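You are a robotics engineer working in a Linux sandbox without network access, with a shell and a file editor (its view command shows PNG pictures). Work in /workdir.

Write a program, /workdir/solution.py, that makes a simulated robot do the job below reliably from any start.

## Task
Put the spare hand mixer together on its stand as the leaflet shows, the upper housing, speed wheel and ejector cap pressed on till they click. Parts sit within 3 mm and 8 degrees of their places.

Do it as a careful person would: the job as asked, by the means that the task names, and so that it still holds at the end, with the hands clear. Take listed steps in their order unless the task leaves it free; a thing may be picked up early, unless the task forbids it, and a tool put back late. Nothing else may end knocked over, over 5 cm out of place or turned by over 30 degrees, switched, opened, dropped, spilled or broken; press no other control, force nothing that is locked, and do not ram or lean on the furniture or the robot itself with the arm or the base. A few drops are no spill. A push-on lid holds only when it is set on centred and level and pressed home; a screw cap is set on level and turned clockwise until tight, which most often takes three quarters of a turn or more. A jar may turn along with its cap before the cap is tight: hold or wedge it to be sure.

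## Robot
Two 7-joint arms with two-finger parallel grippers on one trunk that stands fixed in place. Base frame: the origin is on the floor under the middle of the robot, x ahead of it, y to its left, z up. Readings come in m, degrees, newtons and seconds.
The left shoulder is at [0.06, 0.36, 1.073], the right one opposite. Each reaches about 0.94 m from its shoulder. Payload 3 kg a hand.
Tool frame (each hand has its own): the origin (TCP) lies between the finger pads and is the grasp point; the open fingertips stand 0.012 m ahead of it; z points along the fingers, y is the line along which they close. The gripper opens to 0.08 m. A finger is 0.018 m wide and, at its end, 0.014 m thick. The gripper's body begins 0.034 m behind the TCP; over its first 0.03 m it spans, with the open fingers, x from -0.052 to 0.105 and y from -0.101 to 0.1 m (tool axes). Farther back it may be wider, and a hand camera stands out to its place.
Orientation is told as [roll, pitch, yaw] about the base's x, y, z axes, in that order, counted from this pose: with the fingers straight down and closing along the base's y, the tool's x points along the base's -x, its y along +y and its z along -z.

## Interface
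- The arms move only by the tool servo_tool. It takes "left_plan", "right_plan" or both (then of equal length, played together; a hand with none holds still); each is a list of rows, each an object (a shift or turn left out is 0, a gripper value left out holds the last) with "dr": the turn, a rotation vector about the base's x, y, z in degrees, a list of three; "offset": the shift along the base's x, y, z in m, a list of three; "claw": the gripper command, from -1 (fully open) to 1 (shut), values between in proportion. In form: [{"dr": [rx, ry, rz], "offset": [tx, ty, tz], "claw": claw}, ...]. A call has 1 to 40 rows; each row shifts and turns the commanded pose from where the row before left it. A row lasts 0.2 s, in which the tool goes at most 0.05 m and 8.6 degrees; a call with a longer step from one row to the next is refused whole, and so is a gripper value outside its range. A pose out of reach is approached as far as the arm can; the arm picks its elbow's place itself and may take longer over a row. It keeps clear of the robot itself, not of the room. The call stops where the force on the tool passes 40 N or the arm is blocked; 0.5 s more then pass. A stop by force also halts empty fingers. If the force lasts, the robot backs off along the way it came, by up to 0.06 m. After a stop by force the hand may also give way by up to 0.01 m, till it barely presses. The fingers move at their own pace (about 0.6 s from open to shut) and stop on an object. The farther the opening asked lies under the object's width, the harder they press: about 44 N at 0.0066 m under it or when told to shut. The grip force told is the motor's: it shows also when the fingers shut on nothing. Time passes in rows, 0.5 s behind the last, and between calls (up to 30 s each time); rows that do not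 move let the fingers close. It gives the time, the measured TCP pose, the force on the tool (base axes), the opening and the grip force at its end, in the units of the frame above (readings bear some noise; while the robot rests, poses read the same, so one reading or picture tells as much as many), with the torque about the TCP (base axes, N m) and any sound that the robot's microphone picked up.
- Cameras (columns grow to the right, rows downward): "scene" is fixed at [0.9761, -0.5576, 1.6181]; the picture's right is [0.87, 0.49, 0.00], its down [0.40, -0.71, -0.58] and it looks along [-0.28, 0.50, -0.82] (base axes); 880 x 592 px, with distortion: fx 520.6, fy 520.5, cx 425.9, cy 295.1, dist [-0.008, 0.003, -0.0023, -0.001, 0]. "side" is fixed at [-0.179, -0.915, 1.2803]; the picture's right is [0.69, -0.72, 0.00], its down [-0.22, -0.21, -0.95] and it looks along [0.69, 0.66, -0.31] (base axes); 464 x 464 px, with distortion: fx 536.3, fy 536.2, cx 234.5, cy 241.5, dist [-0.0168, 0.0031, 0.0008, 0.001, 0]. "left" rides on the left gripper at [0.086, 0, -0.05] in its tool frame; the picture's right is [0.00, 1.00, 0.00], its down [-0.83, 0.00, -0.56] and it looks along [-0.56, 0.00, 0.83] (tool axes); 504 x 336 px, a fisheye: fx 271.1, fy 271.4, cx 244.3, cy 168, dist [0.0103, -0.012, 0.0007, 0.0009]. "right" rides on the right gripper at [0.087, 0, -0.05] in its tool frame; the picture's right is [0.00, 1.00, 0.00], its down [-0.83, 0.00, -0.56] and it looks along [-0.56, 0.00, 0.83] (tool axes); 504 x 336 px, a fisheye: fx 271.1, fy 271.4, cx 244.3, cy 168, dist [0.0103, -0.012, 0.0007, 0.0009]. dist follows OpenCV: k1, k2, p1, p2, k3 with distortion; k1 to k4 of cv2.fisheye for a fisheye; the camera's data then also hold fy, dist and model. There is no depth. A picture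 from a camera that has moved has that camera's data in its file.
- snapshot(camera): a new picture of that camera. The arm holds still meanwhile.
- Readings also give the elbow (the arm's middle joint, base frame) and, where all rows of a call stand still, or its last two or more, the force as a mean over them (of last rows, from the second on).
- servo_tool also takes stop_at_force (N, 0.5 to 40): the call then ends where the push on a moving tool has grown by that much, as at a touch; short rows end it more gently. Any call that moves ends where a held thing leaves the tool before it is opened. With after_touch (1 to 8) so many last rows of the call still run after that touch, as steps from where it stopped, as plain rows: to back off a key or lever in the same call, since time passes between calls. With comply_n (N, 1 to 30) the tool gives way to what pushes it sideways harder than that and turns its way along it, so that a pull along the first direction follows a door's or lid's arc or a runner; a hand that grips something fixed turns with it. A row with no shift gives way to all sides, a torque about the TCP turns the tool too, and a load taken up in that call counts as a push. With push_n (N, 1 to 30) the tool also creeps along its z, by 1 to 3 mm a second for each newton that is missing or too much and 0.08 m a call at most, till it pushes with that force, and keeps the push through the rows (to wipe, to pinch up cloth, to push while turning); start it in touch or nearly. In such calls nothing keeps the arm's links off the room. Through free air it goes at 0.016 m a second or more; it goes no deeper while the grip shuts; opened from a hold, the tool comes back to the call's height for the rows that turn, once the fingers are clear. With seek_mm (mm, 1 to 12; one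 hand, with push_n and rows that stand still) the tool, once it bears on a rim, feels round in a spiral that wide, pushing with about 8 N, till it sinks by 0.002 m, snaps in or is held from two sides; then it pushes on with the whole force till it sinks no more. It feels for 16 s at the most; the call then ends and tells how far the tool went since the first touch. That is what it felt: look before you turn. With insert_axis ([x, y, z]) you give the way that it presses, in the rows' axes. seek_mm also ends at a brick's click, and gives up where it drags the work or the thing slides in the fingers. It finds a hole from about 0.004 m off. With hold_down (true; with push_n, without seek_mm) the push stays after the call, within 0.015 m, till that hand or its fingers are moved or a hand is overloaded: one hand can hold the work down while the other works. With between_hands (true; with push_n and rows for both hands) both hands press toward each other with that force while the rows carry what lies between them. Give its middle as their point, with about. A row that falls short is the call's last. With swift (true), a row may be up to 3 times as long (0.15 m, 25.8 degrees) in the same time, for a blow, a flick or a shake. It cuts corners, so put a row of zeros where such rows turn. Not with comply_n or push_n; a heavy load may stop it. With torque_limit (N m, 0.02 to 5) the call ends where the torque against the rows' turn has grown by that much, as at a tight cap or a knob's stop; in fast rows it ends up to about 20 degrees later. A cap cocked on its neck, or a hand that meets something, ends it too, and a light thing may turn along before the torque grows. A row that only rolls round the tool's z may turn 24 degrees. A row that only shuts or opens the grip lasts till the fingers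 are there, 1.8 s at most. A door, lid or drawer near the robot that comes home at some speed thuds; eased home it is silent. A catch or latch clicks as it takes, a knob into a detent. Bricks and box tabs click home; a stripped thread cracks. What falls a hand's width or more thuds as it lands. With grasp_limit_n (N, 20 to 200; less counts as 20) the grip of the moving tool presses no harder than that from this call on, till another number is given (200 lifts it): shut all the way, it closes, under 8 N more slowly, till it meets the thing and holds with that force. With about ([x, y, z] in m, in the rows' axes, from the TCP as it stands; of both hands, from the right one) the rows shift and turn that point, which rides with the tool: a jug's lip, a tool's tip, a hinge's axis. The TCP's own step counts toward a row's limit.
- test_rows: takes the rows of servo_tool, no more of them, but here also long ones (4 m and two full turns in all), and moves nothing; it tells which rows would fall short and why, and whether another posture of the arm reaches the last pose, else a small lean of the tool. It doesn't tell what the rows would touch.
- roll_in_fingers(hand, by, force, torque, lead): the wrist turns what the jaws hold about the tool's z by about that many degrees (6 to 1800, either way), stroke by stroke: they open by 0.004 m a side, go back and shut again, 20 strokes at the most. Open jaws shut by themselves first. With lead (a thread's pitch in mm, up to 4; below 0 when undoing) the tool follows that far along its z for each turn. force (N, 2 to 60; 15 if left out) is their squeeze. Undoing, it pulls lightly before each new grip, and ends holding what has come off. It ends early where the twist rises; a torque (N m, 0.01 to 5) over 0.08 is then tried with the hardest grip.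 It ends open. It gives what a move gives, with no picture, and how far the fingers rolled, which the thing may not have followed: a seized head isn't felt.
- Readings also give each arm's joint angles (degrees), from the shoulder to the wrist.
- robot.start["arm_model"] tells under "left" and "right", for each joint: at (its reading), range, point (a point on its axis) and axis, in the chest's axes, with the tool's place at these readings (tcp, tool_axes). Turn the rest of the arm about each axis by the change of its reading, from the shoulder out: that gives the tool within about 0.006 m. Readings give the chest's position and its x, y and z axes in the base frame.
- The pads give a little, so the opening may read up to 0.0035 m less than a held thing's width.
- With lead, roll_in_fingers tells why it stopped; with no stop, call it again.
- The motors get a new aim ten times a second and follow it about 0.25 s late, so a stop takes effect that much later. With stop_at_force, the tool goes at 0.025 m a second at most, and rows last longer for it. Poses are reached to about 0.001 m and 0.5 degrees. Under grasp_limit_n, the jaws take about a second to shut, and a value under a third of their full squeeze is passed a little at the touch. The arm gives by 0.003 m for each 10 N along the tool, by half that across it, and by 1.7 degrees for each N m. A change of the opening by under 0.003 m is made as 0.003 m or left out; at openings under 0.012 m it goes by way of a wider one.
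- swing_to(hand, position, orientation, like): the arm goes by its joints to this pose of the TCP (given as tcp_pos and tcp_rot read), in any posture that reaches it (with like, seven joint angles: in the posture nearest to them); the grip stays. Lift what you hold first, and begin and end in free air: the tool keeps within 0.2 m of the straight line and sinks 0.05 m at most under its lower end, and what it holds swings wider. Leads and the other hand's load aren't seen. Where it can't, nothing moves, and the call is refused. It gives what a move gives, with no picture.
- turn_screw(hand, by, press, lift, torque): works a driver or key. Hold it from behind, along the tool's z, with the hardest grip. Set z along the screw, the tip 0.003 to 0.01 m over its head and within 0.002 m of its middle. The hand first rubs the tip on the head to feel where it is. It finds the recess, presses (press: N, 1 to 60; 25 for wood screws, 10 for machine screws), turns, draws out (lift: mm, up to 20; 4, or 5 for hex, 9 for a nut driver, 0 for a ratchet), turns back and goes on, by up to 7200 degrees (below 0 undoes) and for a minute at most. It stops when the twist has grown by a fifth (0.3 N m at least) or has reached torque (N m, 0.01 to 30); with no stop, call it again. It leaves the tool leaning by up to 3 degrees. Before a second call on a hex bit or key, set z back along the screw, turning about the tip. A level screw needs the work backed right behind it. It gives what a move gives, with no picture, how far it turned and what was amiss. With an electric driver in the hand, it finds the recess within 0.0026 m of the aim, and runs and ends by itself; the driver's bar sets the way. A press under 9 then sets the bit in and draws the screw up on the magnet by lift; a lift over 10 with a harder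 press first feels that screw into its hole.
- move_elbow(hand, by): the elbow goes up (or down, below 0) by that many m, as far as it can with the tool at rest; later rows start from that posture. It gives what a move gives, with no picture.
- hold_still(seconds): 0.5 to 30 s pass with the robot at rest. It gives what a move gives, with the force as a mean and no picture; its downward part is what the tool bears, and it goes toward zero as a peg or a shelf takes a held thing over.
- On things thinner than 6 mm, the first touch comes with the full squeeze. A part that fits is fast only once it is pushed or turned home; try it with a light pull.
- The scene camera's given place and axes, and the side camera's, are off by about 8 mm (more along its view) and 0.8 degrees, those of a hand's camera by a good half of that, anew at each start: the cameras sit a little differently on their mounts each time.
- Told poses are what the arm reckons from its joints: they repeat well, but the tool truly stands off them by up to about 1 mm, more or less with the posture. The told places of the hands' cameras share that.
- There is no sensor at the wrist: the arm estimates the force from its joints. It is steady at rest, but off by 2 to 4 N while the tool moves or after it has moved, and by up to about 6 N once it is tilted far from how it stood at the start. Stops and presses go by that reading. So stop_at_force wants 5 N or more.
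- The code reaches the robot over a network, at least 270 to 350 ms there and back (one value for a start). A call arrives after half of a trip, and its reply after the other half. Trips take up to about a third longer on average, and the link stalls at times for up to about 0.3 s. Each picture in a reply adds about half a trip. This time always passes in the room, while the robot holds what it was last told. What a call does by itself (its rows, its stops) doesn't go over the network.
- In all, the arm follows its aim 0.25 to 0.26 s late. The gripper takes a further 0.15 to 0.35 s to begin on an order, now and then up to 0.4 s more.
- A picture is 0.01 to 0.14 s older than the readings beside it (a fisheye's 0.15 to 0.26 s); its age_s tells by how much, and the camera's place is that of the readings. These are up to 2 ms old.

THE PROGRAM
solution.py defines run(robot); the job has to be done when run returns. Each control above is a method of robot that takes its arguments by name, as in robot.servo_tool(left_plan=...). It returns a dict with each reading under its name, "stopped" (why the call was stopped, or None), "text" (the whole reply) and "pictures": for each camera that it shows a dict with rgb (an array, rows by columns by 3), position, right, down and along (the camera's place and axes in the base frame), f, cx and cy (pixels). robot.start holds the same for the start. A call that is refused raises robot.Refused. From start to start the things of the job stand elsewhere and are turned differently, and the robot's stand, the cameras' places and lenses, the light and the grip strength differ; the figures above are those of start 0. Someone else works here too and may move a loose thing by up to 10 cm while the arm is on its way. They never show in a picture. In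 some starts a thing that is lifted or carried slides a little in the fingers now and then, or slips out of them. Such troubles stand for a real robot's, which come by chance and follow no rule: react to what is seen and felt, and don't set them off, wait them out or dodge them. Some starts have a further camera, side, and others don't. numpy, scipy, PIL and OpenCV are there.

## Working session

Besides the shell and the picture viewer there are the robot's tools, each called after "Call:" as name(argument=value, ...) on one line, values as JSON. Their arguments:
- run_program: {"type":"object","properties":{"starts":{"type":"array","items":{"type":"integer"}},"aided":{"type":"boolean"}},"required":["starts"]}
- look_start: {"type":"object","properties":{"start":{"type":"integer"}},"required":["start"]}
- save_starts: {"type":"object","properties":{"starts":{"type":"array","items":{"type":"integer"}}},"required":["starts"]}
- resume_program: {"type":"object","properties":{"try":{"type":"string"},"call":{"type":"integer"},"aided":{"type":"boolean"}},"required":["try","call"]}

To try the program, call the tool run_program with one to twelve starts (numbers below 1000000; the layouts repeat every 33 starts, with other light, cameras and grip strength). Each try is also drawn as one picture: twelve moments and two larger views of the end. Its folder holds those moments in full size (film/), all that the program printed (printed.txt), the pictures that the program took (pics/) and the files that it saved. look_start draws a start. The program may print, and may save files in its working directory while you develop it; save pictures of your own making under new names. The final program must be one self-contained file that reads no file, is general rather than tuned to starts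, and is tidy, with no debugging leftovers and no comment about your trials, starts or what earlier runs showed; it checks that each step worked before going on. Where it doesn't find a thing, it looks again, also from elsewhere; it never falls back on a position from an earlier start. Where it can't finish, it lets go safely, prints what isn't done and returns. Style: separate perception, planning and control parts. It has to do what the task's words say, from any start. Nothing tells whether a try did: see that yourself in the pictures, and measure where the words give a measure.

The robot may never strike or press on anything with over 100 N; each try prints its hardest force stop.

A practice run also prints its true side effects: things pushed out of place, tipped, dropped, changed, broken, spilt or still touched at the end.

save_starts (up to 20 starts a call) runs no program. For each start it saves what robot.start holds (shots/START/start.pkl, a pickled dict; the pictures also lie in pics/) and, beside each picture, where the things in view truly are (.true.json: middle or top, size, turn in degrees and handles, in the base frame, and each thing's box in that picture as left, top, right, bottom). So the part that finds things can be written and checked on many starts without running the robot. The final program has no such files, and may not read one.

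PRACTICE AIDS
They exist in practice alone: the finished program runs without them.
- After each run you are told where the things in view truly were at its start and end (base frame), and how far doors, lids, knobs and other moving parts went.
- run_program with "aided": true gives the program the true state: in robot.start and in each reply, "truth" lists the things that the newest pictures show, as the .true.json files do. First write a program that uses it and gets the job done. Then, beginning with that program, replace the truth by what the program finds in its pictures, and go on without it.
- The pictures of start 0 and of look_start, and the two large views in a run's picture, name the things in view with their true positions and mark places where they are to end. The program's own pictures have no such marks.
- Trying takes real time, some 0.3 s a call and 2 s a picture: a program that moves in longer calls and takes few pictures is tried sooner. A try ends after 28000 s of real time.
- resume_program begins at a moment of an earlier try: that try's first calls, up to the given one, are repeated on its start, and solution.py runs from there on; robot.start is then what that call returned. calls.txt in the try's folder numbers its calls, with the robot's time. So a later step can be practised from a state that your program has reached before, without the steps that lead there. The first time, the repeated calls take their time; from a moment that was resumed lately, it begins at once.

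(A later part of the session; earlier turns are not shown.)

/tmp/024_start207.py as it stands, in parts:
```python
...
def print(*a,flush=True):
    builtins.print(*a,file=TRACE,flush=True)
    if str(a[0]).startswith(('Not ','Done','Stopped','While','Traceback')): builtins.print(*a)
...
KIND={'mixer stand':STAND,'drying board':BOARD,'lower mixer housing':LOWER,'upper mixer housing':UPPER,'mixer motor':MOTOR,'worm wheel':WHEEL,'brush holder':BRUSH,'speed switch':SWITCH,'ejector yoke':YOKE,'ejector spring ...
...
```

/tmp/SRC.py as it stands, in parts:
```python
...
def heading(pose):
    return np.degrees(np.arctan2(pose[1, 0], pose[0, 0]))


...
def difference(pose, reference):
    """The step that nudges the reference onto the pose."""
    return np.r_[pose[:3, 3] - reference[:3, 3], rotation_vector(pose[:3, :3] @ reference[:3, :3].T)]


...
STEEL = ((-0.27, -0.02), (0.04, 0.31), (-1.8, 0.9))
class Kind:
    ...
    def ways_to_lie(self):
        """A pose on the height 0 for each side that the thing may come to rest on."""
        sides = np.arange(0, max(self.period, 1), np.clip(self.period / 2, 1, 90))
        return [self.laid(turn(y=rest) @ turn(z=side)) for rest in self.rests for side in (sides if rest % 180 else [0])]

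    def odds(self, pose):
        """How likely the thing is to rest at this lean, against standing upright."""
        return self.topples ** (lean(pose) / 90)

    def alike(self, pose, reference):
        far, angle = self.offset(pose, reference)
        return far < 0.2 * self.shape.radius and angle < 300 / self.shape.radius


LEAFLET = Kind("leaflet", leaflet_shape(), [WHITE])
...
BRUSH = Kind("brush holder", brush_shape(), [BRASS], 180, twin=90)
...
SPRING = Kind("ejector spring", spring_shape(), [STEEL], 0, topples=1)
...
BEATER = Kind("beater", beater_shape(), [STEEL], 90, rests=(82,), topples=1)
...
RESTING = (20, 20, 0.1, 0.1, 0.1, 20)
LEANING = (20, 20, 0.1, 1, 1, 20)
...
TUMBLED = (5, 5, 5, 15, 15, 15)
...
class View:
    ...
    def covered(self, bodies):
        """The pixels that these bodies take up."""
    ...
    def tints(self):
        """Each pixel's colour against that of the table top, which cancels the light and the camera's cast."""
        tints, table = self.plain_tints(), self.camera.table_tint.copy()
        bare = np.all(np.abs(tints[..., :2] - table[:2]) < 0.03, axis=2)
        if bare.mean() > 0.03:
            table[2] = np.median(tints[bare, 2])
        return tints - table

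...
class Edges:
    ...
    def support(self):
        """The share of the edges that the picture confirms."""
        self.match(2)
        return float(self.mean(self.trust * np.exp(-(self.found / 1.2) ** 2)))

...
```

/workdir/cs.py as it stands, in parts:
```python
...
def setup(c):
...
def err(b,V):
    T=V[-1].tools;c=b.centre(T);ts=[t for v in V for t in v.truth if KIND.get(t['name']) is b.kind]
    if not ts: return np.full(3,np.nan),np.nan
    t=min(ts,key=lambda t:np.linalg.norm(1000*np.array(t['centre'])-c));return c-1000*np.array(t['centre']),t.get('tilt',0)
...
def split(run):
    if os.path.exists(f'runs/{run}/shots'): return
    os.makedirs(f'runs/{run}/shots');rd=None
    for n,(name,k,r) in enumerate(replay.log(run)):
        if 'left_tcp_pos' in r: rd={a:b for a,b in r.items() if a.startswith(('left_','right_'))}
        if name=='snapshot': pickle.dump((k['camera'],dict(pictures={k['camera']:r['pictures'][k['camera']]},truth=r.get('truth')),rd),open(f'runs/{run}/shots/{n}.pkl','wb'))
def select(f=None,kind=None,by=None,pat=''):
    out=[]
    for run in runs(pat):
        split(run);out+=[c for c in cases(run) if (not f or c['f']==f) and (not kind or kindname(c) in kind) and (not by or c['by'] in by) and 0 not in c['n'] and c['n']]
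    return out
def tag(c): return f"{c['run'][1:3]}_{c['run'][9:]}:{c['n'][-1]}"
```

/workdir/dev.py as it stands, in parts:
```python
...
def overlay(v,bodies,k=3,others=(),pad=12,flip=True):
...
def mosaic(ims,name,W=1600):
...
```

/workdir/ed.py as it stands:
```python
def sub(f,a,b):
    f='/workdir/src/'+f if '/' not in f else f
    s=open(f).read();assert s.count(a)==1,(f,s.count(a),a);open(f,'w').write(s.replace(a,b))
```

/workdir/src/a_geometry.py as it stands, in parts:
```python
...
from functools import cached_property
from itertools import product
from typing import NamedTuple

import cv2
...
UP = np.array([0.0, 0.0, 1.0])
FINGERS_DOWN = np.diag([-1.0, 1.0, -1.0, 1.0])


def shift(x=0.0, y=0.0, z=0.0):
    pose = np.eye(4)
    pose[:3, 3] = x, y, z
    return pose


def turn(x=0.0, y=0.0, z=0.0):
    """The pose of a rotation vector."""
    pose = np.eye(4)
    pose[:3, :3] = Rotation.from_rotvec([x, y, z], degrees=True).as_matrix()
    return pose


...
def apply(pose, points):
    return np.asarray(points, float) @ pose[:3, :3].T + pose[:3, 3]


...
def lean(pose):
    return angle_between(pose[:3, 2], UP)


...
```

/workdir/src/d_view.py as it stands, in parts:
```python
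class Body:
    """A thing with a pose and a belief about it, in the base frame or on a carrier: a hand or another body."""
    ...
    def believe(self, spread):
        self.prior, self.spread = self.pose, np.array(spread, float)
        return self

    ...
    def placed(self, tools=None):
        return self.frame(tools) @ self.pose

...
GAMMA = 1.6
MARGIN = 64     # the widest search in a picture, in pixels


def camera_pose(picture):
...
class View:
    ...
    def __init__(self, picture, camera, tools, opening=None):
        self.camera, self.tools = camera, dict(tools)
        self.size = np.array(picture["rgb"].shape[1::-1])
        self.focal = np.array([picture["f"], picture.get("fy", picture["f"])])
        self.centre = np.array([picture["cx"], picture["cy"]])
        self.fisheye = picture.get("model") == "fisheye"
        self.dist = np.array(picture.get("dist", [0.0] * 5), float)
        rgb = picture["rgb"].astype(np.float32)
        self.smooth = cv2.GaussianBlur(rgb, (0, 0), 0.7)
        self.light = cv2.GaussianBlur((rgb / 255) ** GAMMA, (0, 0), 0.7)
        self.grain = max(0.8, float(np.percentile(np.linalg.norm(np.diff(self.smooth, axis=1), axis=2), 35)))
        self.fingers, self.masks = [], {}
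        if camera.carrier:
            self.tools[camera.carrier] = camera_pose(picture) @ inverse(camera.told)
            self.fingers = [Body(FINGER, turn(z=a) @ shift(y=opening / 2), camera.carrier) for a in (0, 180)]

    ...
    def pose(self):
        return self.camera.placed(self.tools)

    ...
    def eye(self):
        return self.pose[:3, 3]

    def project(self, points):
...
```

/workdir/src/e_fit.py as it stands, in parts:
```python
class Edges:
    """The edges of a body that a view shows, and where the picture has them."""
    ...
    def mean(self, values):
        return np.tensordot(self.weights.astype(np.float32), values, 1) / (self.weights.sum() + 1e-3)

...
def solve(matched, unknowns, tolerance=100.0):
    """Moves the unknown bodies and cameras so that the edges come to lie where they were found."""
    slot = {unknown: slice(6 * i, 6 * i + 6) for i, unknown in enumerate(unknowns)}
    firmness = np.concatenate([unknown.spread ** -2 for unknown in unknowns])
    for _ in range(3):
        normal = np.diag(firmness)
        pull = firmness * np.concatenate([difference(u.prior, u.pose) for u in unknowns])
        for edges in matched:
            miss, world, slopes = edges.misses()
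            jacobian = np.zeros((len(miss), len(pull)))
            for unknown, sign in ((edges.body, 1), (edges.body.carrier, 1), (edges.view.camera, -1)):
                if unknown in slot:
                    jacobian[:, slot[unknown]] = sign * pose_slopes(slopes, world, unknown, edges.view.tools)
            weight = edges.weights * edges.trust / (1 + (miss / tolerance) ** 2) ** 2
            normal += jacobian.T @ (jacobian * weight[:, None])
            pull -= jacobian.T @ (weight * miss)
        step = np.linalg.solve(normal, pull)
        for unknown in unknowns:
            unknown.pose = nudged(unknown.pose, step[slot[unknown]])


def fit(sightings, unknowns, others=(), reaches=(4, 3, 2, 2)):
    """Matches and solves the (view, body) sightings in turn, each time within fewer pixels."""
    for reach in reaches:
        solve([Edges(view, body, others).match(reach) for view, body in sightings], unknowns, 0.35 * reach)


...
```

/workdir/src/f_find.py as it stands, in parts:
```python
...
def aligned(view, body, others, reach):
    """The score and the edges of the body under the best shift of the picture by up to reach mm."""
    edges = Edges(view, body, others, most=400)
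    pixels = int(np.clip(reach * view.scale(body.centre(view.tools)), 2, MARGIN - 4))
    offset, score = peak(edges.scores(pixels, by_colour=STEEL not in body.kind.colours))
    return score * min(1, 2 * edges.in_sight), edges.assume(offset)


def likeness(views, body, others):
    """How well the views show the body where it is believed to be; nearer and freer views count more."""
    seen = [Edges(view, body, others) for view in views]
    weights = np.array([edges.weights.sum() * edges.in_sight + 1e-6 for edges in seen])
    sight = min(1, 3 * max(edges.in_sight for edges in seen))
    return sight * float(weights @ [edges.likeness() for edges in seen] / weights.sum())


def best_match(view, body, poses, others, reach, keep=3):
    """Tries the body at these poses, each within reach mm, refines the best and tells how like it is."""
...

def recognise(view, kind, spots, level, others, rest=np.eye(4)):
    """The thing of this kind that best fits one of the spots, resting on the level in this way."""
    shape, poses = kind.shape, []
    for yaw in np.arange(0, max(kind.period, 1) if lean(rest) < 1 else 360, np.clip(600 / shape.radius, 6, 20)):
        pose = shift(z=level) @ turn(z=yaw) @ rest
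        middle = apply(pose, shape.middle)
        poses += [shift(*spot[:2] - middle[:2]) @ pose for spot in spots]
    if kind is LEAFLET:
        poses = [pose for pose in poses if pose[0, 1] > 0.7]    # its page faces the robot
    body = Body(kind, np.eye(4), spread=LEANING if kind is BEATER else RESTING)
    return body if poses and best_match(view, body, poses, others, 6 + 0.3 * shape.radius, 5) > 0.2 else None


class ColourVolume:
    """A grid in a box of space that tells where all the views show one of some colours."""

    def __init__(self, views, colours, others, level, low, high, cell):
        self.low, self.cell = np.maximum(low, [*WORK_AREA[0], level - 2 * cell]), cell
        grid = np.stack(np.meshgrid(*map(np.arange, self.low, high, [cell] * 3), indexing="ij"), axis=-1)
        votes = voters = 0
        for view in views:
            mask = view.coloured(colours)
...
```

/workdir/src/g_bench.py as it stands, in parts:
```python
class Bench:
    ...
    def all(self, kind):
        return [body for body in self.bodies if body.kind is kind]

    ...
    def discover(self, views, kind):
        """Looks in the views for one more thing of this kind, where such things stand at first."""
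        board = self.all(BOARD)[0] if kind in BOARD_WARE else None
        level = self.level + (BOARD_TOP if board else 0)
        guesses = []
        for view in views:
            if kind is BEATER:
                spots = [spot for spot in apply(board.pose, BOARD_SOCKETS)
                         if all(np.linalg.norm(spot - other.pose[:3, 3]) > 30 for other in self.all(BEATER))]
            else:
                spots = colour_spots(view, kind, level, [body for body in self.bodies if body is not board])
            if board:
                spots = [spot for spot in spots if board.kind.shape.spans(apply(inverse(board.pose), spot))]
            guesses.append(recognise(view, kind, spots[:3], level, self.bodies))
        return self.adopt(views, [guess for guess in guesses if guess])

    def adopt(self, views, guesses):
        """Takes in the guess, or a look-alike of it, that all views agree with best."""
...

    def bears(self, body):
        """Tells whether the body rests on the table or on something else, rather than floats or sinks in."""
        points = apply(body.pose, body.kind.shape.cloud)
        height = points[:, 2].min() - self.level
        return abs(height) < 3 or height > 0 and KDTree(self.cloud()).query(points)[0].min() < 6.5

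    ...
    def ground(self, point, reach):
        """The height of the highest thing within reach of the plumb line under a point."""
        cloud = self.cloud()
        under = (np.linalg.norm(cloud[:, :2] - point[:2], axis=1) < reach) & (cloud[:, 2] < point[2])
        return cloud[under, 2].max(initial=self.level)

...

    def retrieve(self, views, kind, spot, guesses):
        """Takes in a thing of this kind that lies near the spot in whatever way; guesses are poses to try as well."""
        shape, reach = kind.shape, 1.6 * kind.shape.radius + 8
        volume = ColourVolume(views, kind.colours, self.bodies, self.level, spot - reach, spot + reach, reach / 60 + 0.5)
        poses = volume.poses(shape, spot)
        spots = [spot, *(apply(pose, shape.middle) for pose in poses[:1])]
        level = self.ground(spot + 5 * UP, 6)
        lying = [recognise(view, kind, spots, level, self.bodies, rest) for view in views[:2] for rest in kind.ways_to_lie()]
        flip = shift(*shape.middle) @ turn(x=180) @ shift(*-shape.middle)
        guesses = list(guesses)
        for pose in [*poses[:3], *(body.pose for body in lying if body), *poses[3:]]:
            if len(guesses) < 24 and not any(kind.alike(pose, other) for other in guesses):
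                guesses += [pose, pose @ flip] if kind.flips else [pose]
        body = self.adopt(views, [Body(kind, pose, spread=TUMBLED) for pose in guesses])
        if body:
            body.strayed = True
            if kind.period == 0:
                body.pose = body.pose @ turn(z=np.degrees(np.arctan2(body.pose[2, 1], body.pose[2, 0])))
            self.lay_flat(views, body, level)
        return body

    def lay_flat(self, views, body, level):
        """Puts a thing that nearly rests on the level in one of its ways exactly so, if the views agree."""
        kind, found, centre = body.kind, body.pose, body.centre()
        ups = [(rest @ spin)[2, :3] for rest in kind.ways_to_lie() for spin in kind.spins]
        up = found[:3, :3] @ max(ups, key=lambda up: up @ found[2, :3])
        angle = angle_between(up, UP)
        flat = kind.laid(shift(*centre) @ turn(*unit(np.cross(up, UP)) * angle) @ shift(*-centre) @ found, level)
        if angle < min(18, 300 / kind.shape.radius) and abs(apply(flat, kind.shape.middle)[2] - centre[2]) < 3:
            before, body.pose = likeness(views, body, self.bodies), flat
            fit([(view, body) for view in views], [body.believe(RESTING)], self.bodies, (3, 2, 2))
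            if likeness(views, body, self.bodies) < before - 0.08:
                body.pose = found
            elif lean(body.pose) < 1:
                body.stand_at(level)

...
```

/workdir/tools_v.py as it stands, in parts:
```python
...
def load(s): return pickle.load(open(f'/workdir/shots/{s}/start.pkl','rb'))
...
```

View /workdir/view/a.png

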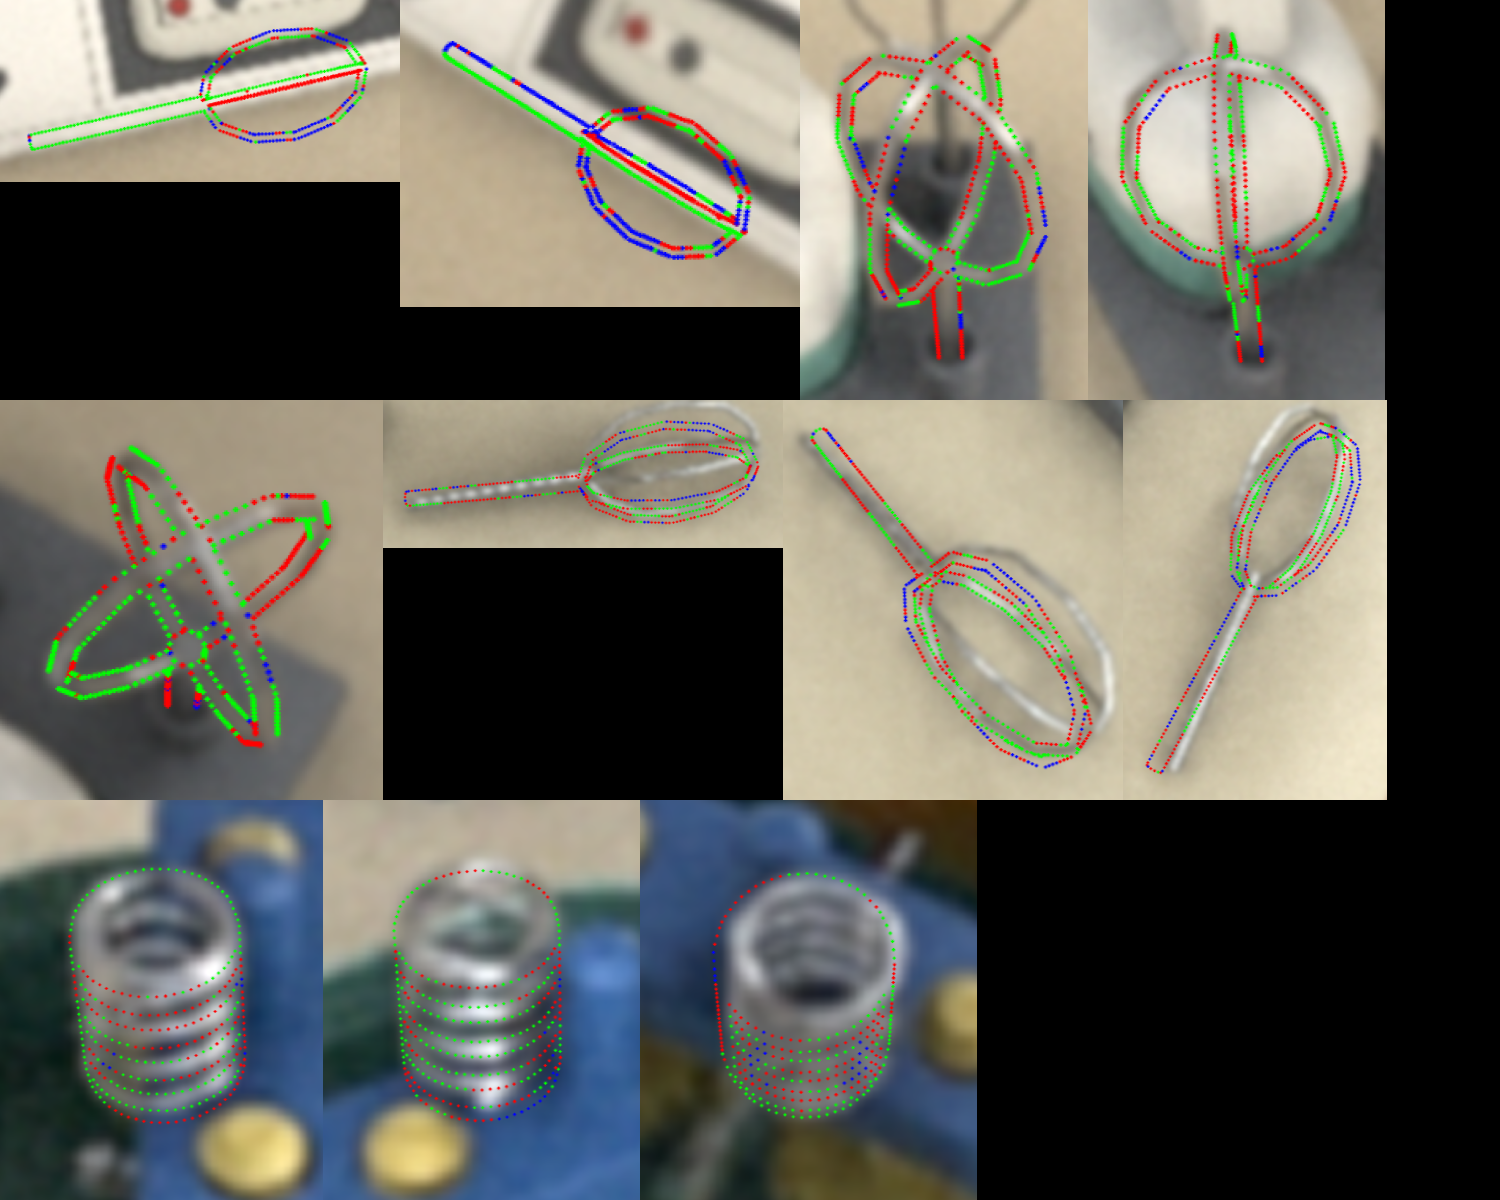

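```bash
cd /workdir && export OMP_NUM_THREADS=1 OPENBLAS_NUM_THREADS=1; python - <<'E'
from ed import sub
sub('d_view.py','''        self.camera, self.tools = camera, dict(tools)
''','''        self.camera, self.tools = camera, dict(tools)
        self.sway = Body(None, np.eye(4), camera, SWAY)     # how the arm was off for this picture
''')
sub('d_view.py','return self.camera.placed(self.tools)','return self.sway.placed(self.tools)')
sub('d_view.py','''MARGIN = 64     # the widest search in a picture, in pixels
''','''MARGIN = 64     # the widest search in a picture, in pixels
SWAY = (0.4, 0.4, 0.1, 0.01, 0.01, 0.01)
''')
sub('e_fit.py','''((edges.body, 1), (edges.body.carrier, 1), (edges.view.camera, -1)):''','''((edges.body, 1), (edges.body.carrier, 1), (edges.view.camera, -1), (edges.view.sway, -1)):''')
sub('f_find.py','''def likeness(views, body, others):''','''def converge(views, body, others, reach):
    """Shifts the body by up to reach along each axis to where the views agree with it best, and tells the score."""
    steps = np.stack(np.meshgrid(*(np.linspace(-r, r, 2 * int(r / 1.5) + 1) for r in reach)), axis=-1).reshape(-1, 3)
    total, centre = 0.0, body.centre()
    for view in views:
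        edges, shifts = Edges(view, body, others, most=150), view.project(centre + steps) - view.project(centre)
        pixels = int(min(np.abs(shifts).max() + 2, MARGIN - 4))
        scores = ndimage.maximum_filter(edges.scores(pixels, by_colour=STEEL not in body.kind.colours), 4)
        column, row = np.clip(np.round(shifts).astype(int) + pixels, 0, 2 * pixels).T
        total = total + scores[row, column] * min(1, 2 * edges.in_sight) / len(views)
    total -= 0.01 * np.sum((steps / reach) ** 2, axis=1)
    body.pose = body.prior = shift(*steps[np.argmax(total)]) @ body.pose
    return total.max()


def match_all(views, body, others):
    """Fits the body to several views, each of which may be a little off, and tells how like it is."""
    unknowns = [body, *(view.sway for view in views)]
    solve([aligned(view, body, others, 2)[1] for view in views], unknowns)
    fit([(view, body) for view in views], unknowns, others, (4, 3, 2, 2))
    value = likeness(views, body, others)
    for view in views:
        value *= np.exp(-np.sum(view.sway.pose[:3, 3] ** 2) / 200)
        view.sway.pose = np.eye(4)
    return value


def likeness(views, body, others):''')
s=open('src/g_bench.py').read()
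a=s.index('        return self.adopt(views, [guess for guess');b=s.index('    def bears(self')
s=s[:a]+'''        poses = distinct(kind, [guess.pose @ twin for guess in guesses if guess for twin in kind.look_alikes])
        trials = [self.trial(views, Body(kind, pose, spread=LEANING if kind is BEATER else RESTING)) for pose in poses]
        value, body = max(trials, key=first, default=(0.0, None))
        self.dbg = [round(t[0], 2) for t in sorted(trials, key=first)[::-1]]  # DEV
        if value < self.SURE:
            return None
        self.bodies.append(body)
        return body

    def trial(self, views, body):
        """Fits a guessed body to the views; tells how much speaks for it, and the body."""
        value = match_all(views, body, self.bodies) * body.kind.odds(body.pose)
        return value * (1 if self.bears(body) else 0.6), body

'''+s[b:]
a=s.index('    def retrieve(self');b=s.index('    def lay_flat(self')
s=s[:a]+'''    def retrieve(self, views, kind, spot, guesses):
        """The best trial of a thing of this kind that lies near the spot in whatever way, or in a guessed pose."""
        shape, reach, random = kind.shape, 1.6 * kind.shape.radius + 8, np.random.default_rng(0)
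        volume = ColourVolume(views, kind.colours, self.bodies, self.level, spot - reach, spot + reach, reach / 60 + 0.5)
        poses, level, slack = distinct(kind, volume.poses(shape, spot)), self.ground(spot + 5 * UP, 6), 5 + shape.radius / 4

        def best_of(poses, reach, count):
            bodies = [Body(kind, pose, spread=TUMBLED) for pose in poses]
            bodies.sort(key=lambda body: -converge(views, body, self.bodies, reach) * kind.odds(body.pose))
            return [self.trial(views, Body(kind, pose, spread=TUMBLED))
                    for pose in distinct(kind, [body.pose for body in bodies])[:count]]

        trials = best_of(guesses, (5, 5, 3), 4) + best_of(poses, (6, 6, 6), 8)
        trials += best_of([pose for rest in kind.ways_to_lie() for pose in swivelled(kind, rest, [spot], level)],
                          (slack, slack, 2), 8)
        for _ in range(3):
            leaders = distinct(kind, [body.pose for _, body in sorted(trials, key=first, reverse=True)])[:3]
            trials += best_of([varied for pose in leaders for varied in variations(kind, pose, random)], (6, 6, 6), 8)
        value, body = max(trials, key=first)
        self.dbg = [(round(t[0], 2), round(lean(t[1].pose))) for t in sorted(trials, key=first)[::-1][:5]];self.trials = trials  # DEV
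        body.strayed = True
        if kind.period == 0:
            body.pose = body.pose @ turn(z=np.degrees(np.arctan2(body.pose[2, 1], body.pose[2, 0])))
        self.lay_flat(views, body, level)
        return value, body

'''+s[b:]
s=s.replace('''            before, body.pose = likeness(views, body, self.bodies), flat
            fit([(view, body) for view in views], [body.believe(RESTING)], self.bodies, (3, 2, 2))
            if likeness(views, body, self.bodies) < before - 0.08:
''','''            before, body.pose = match_all(views, body, self.bodies), flat
            if match_all(views, body.believe(RESTING), self.bodies) < before - 0.08:
''')
open('src/g_bench.py','w').write(s)
s=open('src/f_find.py').read()
a=s.index('def recognise(');b=s.index('class ColourVolume')
s=s[:a]+'''def distinct(kind, poses):
    """The poses without those that are much like an earlier one."""
    kept = []
    for pose in poses:
        if not any(kind.alike(pose, other) for other in kept):
            kept.append(pose)
    return kept


def swivelled(kind, rest, spots, level):
    """The poses of a thing that rests on the level in this way, at each spot and turned every way."""
    shape, poses = kind.shape, []
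    for yaw in np.arange(0, max(kind.period, 1) if lean(rest) < 1 else 360, np.clip(600 / shape.radius, 6, 20)):
        pose = shift(z=level) @ turn(z=yaw) @ rest
        poses += [shift(*spot[:2] - apply(pose, shape.middle)[:2]) @ pose for spot in spots]
    return poses


def variations(kind, pose, random):
    """The pose turned about the thing's middle: far about each of its axes, and a little in any way."""
    turns = [*(axis * angle for axis in np.eye(3)[:3 if kind.period else 2] for angle in (-90, -45, -20, 20, 45, 90, 180)),
             *random.normal(size=(8, 3)) * 200 / kind.shape.radius]
    return [pose @ shift(*kind.shape.middle) @ turn(*vector) @ shift(*-kind.shape.middle) for vector in turns]


def recognise(view, kind, spots, level, others):
    """The thing of this kind that best fits one of the spots, standing on the level."""
    poses = swivelled(kind, np.eye(4), spots, level)
    if kind is LEAFLET:
        poses = [pose for pose in poses if pose[0, 1] > 0.7]    # its page faces the robot
    body = Body(kind, np.eye(4), spread=LEANING if kind is BEATER else RESTING)
    return body if poses and best_match(view, body, poses, others, 6 + 0.3 * kind.shape.radius, 5) > 0.2 else None


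'''+s[b:]
open('src/f_find.py','w').write(s)
sub('a_geometry.py','from itertools import product\n','from itertools import product\nfrom operator import itemgetter\n')
sub('a_geometry.py','FINGERS_DOWN = np.diag([-1.0, 1.0, -1.0, 1.0])\n','FINGERS_DOWN = np.diag([-1.0, 1.0, -1.0, 1.0])\nfirst = itemgetter(0)\n')
E
grep -n "first\b" src/*.py | grep -v "key=first" | cut -c1-120
cat > er.py <<'E'
"""er.py [kinds] [tags]: retrieval against the truth"""
from cs import *
from multiprocessing import Pool
def right(b,V):
    e,t=err(b,V);l=lean(b.pose)
    if b.kind in(SPRING,BRUSH): l,t=min(l,180-l),min(t,180-t)
    return np.linalg.norm(e)<(6 if b.kind is not BEATER else 8) and abs(l-t)<12
def one(c):
    bench,V,(kind,spot,guesses)=setup(c);t0=time.time()
    there=any(KIND.get(t['name']) is kind and np.linalg.norm(1000*np.array(t['centre'])-spot)<kind.shape.radius*1.2+8 and all(np.linalg.norm(1000*np.array(t['centre'])-b.centre())>8 for b in bench.all(kind)) for v in V for t in v.truth)
    value,b=bench.retrieve(V,kind,spot,guesses);ok=right(b,V)
    good=max([t[0] for t in bench.trials if right(t[1],V)],default=0);bad=max([(t[0],lean(t[1].pose)) for t in bench.trials if not right(t[1],V) and not kind.alike(t[1].pose,b.pose) or not ok],default=(0,0))
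    pickle.dump([(t[0],t[1].pose,right(t[1],V)) for t in bench.trials],open(f'/tmp/trials_{tag(c)}.pkl','wb'))
    e,t=err(b,V)
    return kind.name,f"{tag(c)}{'' if ok else ' none' if not there else ' WRONG'} {good:.2f}/{bad[0]:.2f}"+('' if ok and good>bad[0]+.06 or not there else f'(lean {lean(b.pose):.0f}/{t} rival {bad[1]:.0f})'),time.time()-t0
if __name__=='__main__':
    kinds=sys.argv[1].split(',') if len(sys.argv)>1 and sys.argv[1] else None
    C=[c for c in select('retrieve',kinds) if not(c['run']=='025_start340' and c['n'][-1]>494) and(len(sys.argv)<3 or tag(c) in sys.argv[2].split(','))];R=Pool(2).map(one,C,1)
    for k in dict.fromkeys(r[0] for r in R): print(k,'%.0fs:'%np.mean([r[2] for r in R if r[0]==k]),' | '.join(r[1] for r in R if r[0]==k))
E
time python er.py
```

```text
src/a_geometry.py:24:first = itemgetter(0)
src/b_mesh.py:34:    """The first of the points in each cell of a grid."""
src/c_shapes.py:153:    """A kind of thing and how to know it. Its first colour is the one that it is searched by."""
src/c_shapes.py:210:TABLE_HEIGHT = 740.0                            # a first guess, which the survey corrects
src/f_find.py:79:    """Where patches of the kind's colour and size lie over the table, the clearest first."""
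src/f_find.py:149:        """The middles of the patches of about this width, the clearest first."""
src/f_find.py:156:        """Poses near the spot in which the shape lies best within the colour, the best first."""
src/g_bench.py:29:        """Looks in the views for one more thing of this kind, where such things stand at first."""
src/g_bench.py:63:        """The places within reach of the centre where a thing of this kind may be, the likeliest firs
src/h_plan.py:68:    """Grasps of a width at these points, so deep on the pads; the first point and tilt are liked best.
src/h_plan.py:442:        first, last = (np.r_[0, 0, 0, difference(*pair)[3:]] for pair in ((start, across[0]), (goal, a
src/h_plan.py:443:        across = np.array([nudged(pose, first + share * (last - first)) for pose, share in zip(across,
src/i_control.py:100:        for first in range(0, len(rows), 40):
src/i_control.py:101:            stopped = self.servo(rows[first:first + 40], **options)
src/j_job.py:29:        first = [View(start["pictures"][hand], arm.camera, self.link.tools, arm.opening) for hand, arm i
src/j_job.py:30:        for view in first:
src/j_job.py:46:        bench.calibrate(first + views[self.left] + views[self.right], anchors)
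brush holder 11s: 22_123:131 0.90/0.45 | 24_205:48 0.84/0.37 | 25_334:148 0.88/0.00
ejector spring 10s: 22_123:206 0.61/0.56(lean 90/90 rival 21) | 22_123:225 0.62/0.50 | 24_202:29 0.42/0.39(lean 179/0 rival 19) | 24_202:33 none 0.00/0.29 | 24_202:47 0.45/0.40(lean 0/0 rival 156) | 24_208:163 0.52/0.48(lean 0/0 rival 154) | 24_208:177 0.51/0.49(lean 0/0 rival 37) | 24_208:191 0.55/0.53(lean 0/0 rival 164) | 25_337:245 0.50/0.44(lean 176/0 rival 15) | 25_339:259 0.59/0.52 | 25_340:238 0.61/0.55 | 25_340:267 0.63/0.45 | 25_340:288 0.61/0.55 | 25_344:237 0.68/0.62(lean 5/0 rival 168) | 25_344:253 WRONG 0.57/0.57(lean 33/91 rival 33) | 25_344:270 WRONG 0.00/0.55(lean 40/91 rival 40) | 25_344:276 none 0.00/0.57 | 25_345:192 0.59/0.54(lean 176/0 rival 146) | 25_345:216 0.53/0.48(lean 90/90 rival 113) | 25_345:236 0.53/0.45
beater 15s: 24_200:36 none 0.00/0.38 | 24_200:43 0.67/0.36 | 24_200:139 0.53/0.42 | 24_200:180 0.56/0.45 | 24_200:190 none 0.00/0.34 | 24_200:196 0.67/0.46 | 24_200:239 0.57/0.43 | 24_200:280 0.58/0.38 | 24_201:34 0.55/0.36 | 24_201:77 0.55/0.35 | 24_201:98 0.53/0.33 | 24_201:119 0.55/0.35 | 24_201:140 0.54/0.35 | 25_340:469 0.58/0.39 | 25_340:482 0.62/0.34 | 25_340:488 0.58/0.39 | 25_340:492 none 0.00/0.51 | 25_340:494 none 0.00/0.55
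lower housing 21s: 24_202:72 0.41/0.22 | 24_202:91 none 0.00/0.04 | 25_339:21 WRONG 0.00/0.32(lean 27/0 rival 27) | 25_347:40 0.43/0.23
motor 21s: 24_203:43 0.52/0.47(lean 67/66 rival 6) | 24_203:55 0.47/0.42(lean 69/66 rival 1) | 25_331:51 0.69/0.53
worm wheel 13s: 24_204:46 0.57/0.47 | 24_204:74 0.59/0.39 | 24_204:115 0.63/0.36 | 24_208:69 0.64/0.43 | 24_208:92 0.59/0.40 | 25_331:116 0.64/0.42 | 25_331:137 0.57/0.41
ejector yoke 16s: 24_204:161 0.67/0.44 | 25_340:317 0.54/0.46 | 25_346:193 0.55/0.45 | 25_346:214 0.73/0.55
speed switch 12s: 24_205:81 0.37/0.32(lean 92/93 rival 88) | 24_205:93 none 0.00/0.46 | 24_205:99 0.39/0.33(lean 93/93 rival 94) | 24_205:105 0.37/0.32(lean 97/93 rival 97) | 24_205:117 none 0.00/0.46 | 24_205:123 none 0.00/0.42 | 24_205:129 none 0.00/0.42 | 25_330:207 0.72/0.46 | 25_340:325 0.47/0.37
upper housing 16s: 24_206:54 0.75/0.40 | 25_347:260 0.77/0.40
ejector cap 9s: 24_206:92 0.85/0.56 | 24_207:73 0.83/0.53 | 25_347:300 0.82/0.59
speed wheel 9s: 24_206:134 0.59/0.48 | 24_206:154 WRONG 0.61/0.81(lean 2/180 rival 2) | 24_206:231 WRONG 0.61/0.86(lean 0/180 rival 0) | 24_207:115 WRONG 0.60/0.81(lean 0/180 rival 0) | 24_207:190 none 0.00/0.75
real	8m25.932s
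user	16m28.188s
sys	0m9.853s
```

```bash
cd /workdir && export OMP_NUM_THREADS=1 OPENBLAS_NUM_THREADS=1; sed -i 's/\bfirst = itemgetter(0)/worth = itemgetter(0)/' src/a_geometry.py; sed -i 's/key=first/key=worth/g' src/g_bench.py; sed -n 1,16p runs/025_start339/trace.txt | cut -c1-150 | grep -v "^ \[" | tail -9; cat > u8.py <<'E'
from cs import *
C={tag(c):c for c in select('retrieve')};ims=[]
for k,want in [a.split('/') for a in sys.argv[1:]]:
    bench,V,(kind,spot,g)=setup(C[k]);T=sorted(pickle.load(open(f'/tmp/trials_{k}.pkl','rb')),key=worth,reverse=True)
    b=Body(kind,[t for t in T if t[2]==(want=='r')][0][1],spread=TUMBLED)
    U=[b,*(v.sway for v in V)];solve([aligned(v,b,bench.bodies,2)[1] for v in V],U);fit([(v,b) for v in V],U,bench.bodies)
    for v in V:
        o=overlay(v,[b],3 if kind.shape.radius>50 else 8,bench.bodies,pad=10);f=min(330/o.shape[0],330/o.shape[1]);ims.append(cv2.resize(o,None,fx=f,fy=f,interpolation=cv2.INTER_AREA));e=Edges(v,b,bench.bodies)
        print(k,'sight %.2f sup %.2f like %.2f'%(e.in_sight,e.support(),e.likeness()),v.sway.pose[:3,3].round(1),np.median(v.tints[v.covered([b])>0],axis=0))
mosaic(ims,'a',1500)
E
python u8.py 24_205:81/r 24_205:117/w 25_339:21/w 25_344:270/w
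```

```text
[11] plan right 0.59 (6.5, 0.45, 'seat', 15.0) [-0.   0.3 -1. ] [[ -0.3   0.   -1. ]
[13] not there [0.06, 0.05] err[-39.4  83.   -0.2] yaw-3 lean0/0
Setback: the lower housing is not where it was.
[13] == lower housing 62.20
[21] retrieve [641.6 208.  756.8] [(0.6, 1), (0.54, 1), (0.32, 140), (0.32, 140), (0.28, 138)] err[ 0.5 -0.7 -0.1] yaw-0 lean0/0
[21] plan right 0.13 (6.5, 0.128, 'seat', 15.0) [-0.   0.1 -1. ] [[ -0.1   0.   -1. ]
[25] pre [0.56] err[ 1.2 -1.7 -0.1] yaw-1 lean0/0 [ 0.7 -0.9 -0.   0.1  0.  -0.3]
[27] at part 0.20 [-0.8  0.1  0.2  0.2  0.3  0. ]
[28] gripped 5.90 6.50 [ 0.1 -0.   0.4  0.   0.2 -0. ]
24_205:81 sight 1.00 sup 0.53 like 0.41 [ 0.1 -0.3 -0. ] [-0.09  0.16 -1.28]
24_205:81 sight 1.00 sup 0.37 like 0.20 [-0.3  0.1 -0. ] [-0.08  0.14 -1.44]
24_205:81 sight 1.00 sup 0.54 like 0.52 [-0.  0.  0.] [-0.09  0.18 -1.17]
24_205:117 sight 0.36 sup 0.54 like 0.37 [-0.2 -0.   0. ] [-0.09  0.2  -0.65]
24_205:117 sight 0.48 sup 0.55 like 0.55 [ 0.1  0.1 -0. ] [-0.07  0.19 -0.78]
24_205:117 sight 0.42 sup 0.26 like 0.09 [ 0.1 -0.1 -0. ] [-0.1   0.22 -0.56]
25_339:21 sight 1.00 sup 0.40 like 0.40 [0.1 0.3 0. ] [-0.49  0.1  -0.6 ]
25_339:21 sight 0.87 sup 0.39 like 0.39 [-0.1  0.  -0. ] [-0.47  0.1  -0.58]
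25_339:21 sight 0.99 sup 0.35 like 0.35 [ 0.2 -0.2  0. ] [-0.48  0.1  -0.48]
25_344:270 sight 0.37 sup 0.51 like 0.51 [-0.1  0.   0. ] [-0.45  0.57 -0.69]
25_344:270 sight 0.45 sup 0.63 like 0.63 [ 0.1 -0.   0. ] [-0.51  0.55 -0.54]
25_344:270 sight 0.47 sup 0.46 like 0.46 [ 0.1 -0.  -0. ] [-0.48  0.56 -0.6 ]
```

View /workdir/view/a.png

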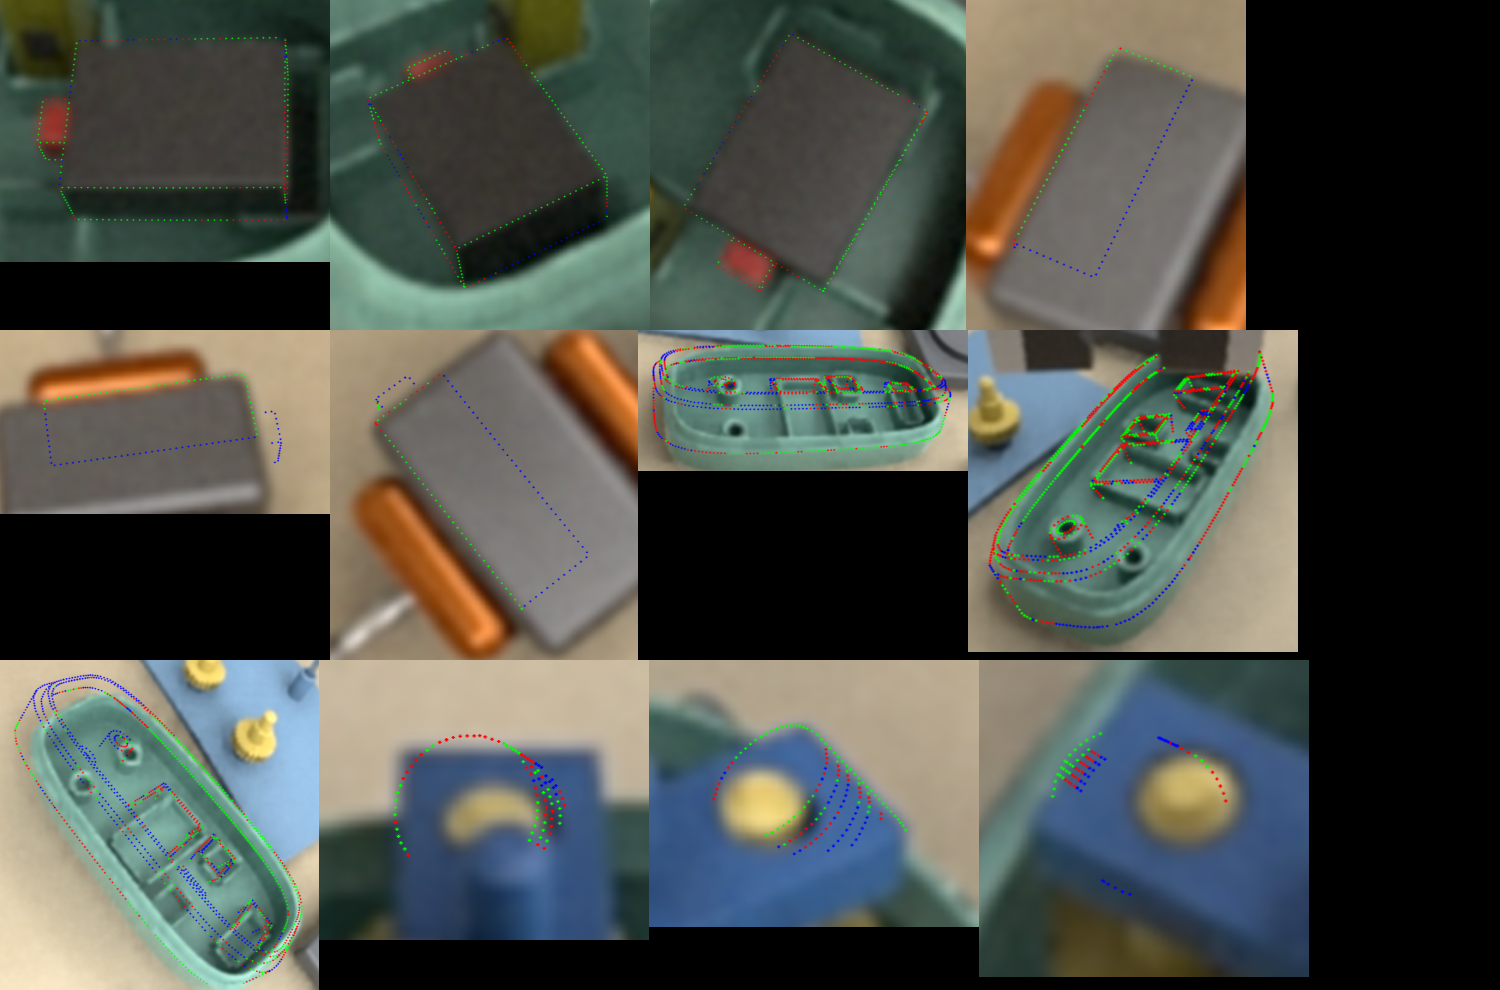

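```bash
cd /workdir && export OMP_NUM_THREADS=1 OPENBLAS_NUM_THREADS=1; cat > u9.py <<'E'
from cs import *
C={tag(c):c for c in select('retrieve')};O=pickle.load(open('states/oracle.pkl','rb'))
k='25_339:21';bench,V,(kind,spot,g)=setup(C[k]);P=O[k][1];print(spot,apply(P,kind.shape.middle),heading(P),bench.ground(spot+5*UP,6),len(g))
R=[]
for p in swivelled(kind,kind.ways_to_lie()[0],[spot],740):
    b=Body(kind,p,spread=TUMBLED);R.append((converge(V,b,bench.bodies,(30,30,2)),b))
for s,b in sorted(R,key=worth)[::-1][:8]: d=difference(b.pose,P);print('%.2f'%s,d,'%.2f'%bench.trial(V,b)[0],difference(b.pose,P))
E
python u9.py
```

```text
[641.61 208.04 756.83] [681.51 124.32 756.82] -87.29178947233535 740.0 1
0.24 [-11.29  70.11   0.08  -0.37  -0.37   7.49] 0.21 [-9.05 70.21  0.79 -1.18  0.07  7.36]
0.22 [-11.29  62.61   0.08  -0.35  -0.39  13.86] 0.20 [-10.16  62.28   1.6    0.12  -0.09  13.92]
0.22 [ -11.29   61.11    0.08   -0.55    0.59 -177.18] 0.18 [  -8.23   60.55    0.13    2.15    0.3  -176.66]
0.22 [-9.79 68.61  0.08 -0.39 -0.35  1.13] 0.19 [-8.6  68.16  2.78 -0.22 -1.45  2.03]
0.22 [  -9.79   58.11    0.08   -0.56    0.54 -170.82] 0.22 [  -8.26   57.92    1.04   -0.17   -1.15 -171.98]
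0.20 [-17.29  64.11   0.08  -0.33  -0.41  20.23] 0.17 [-16.15  62.1    0.38  -0.81  -0.36  19.55]
0.19 [ -9.79  55.11   0.08   0.51  -0.62 176.44] 0.18 [ -6.95  55.63   0.73  -1.27  -0.3  176.65]
0.19 [ -12.79   61.11    0.08   -0.57    0.49 -164.45] 0.17 [ -10.27   61.35   -1.24    1.05    0.84 -164.68]
```

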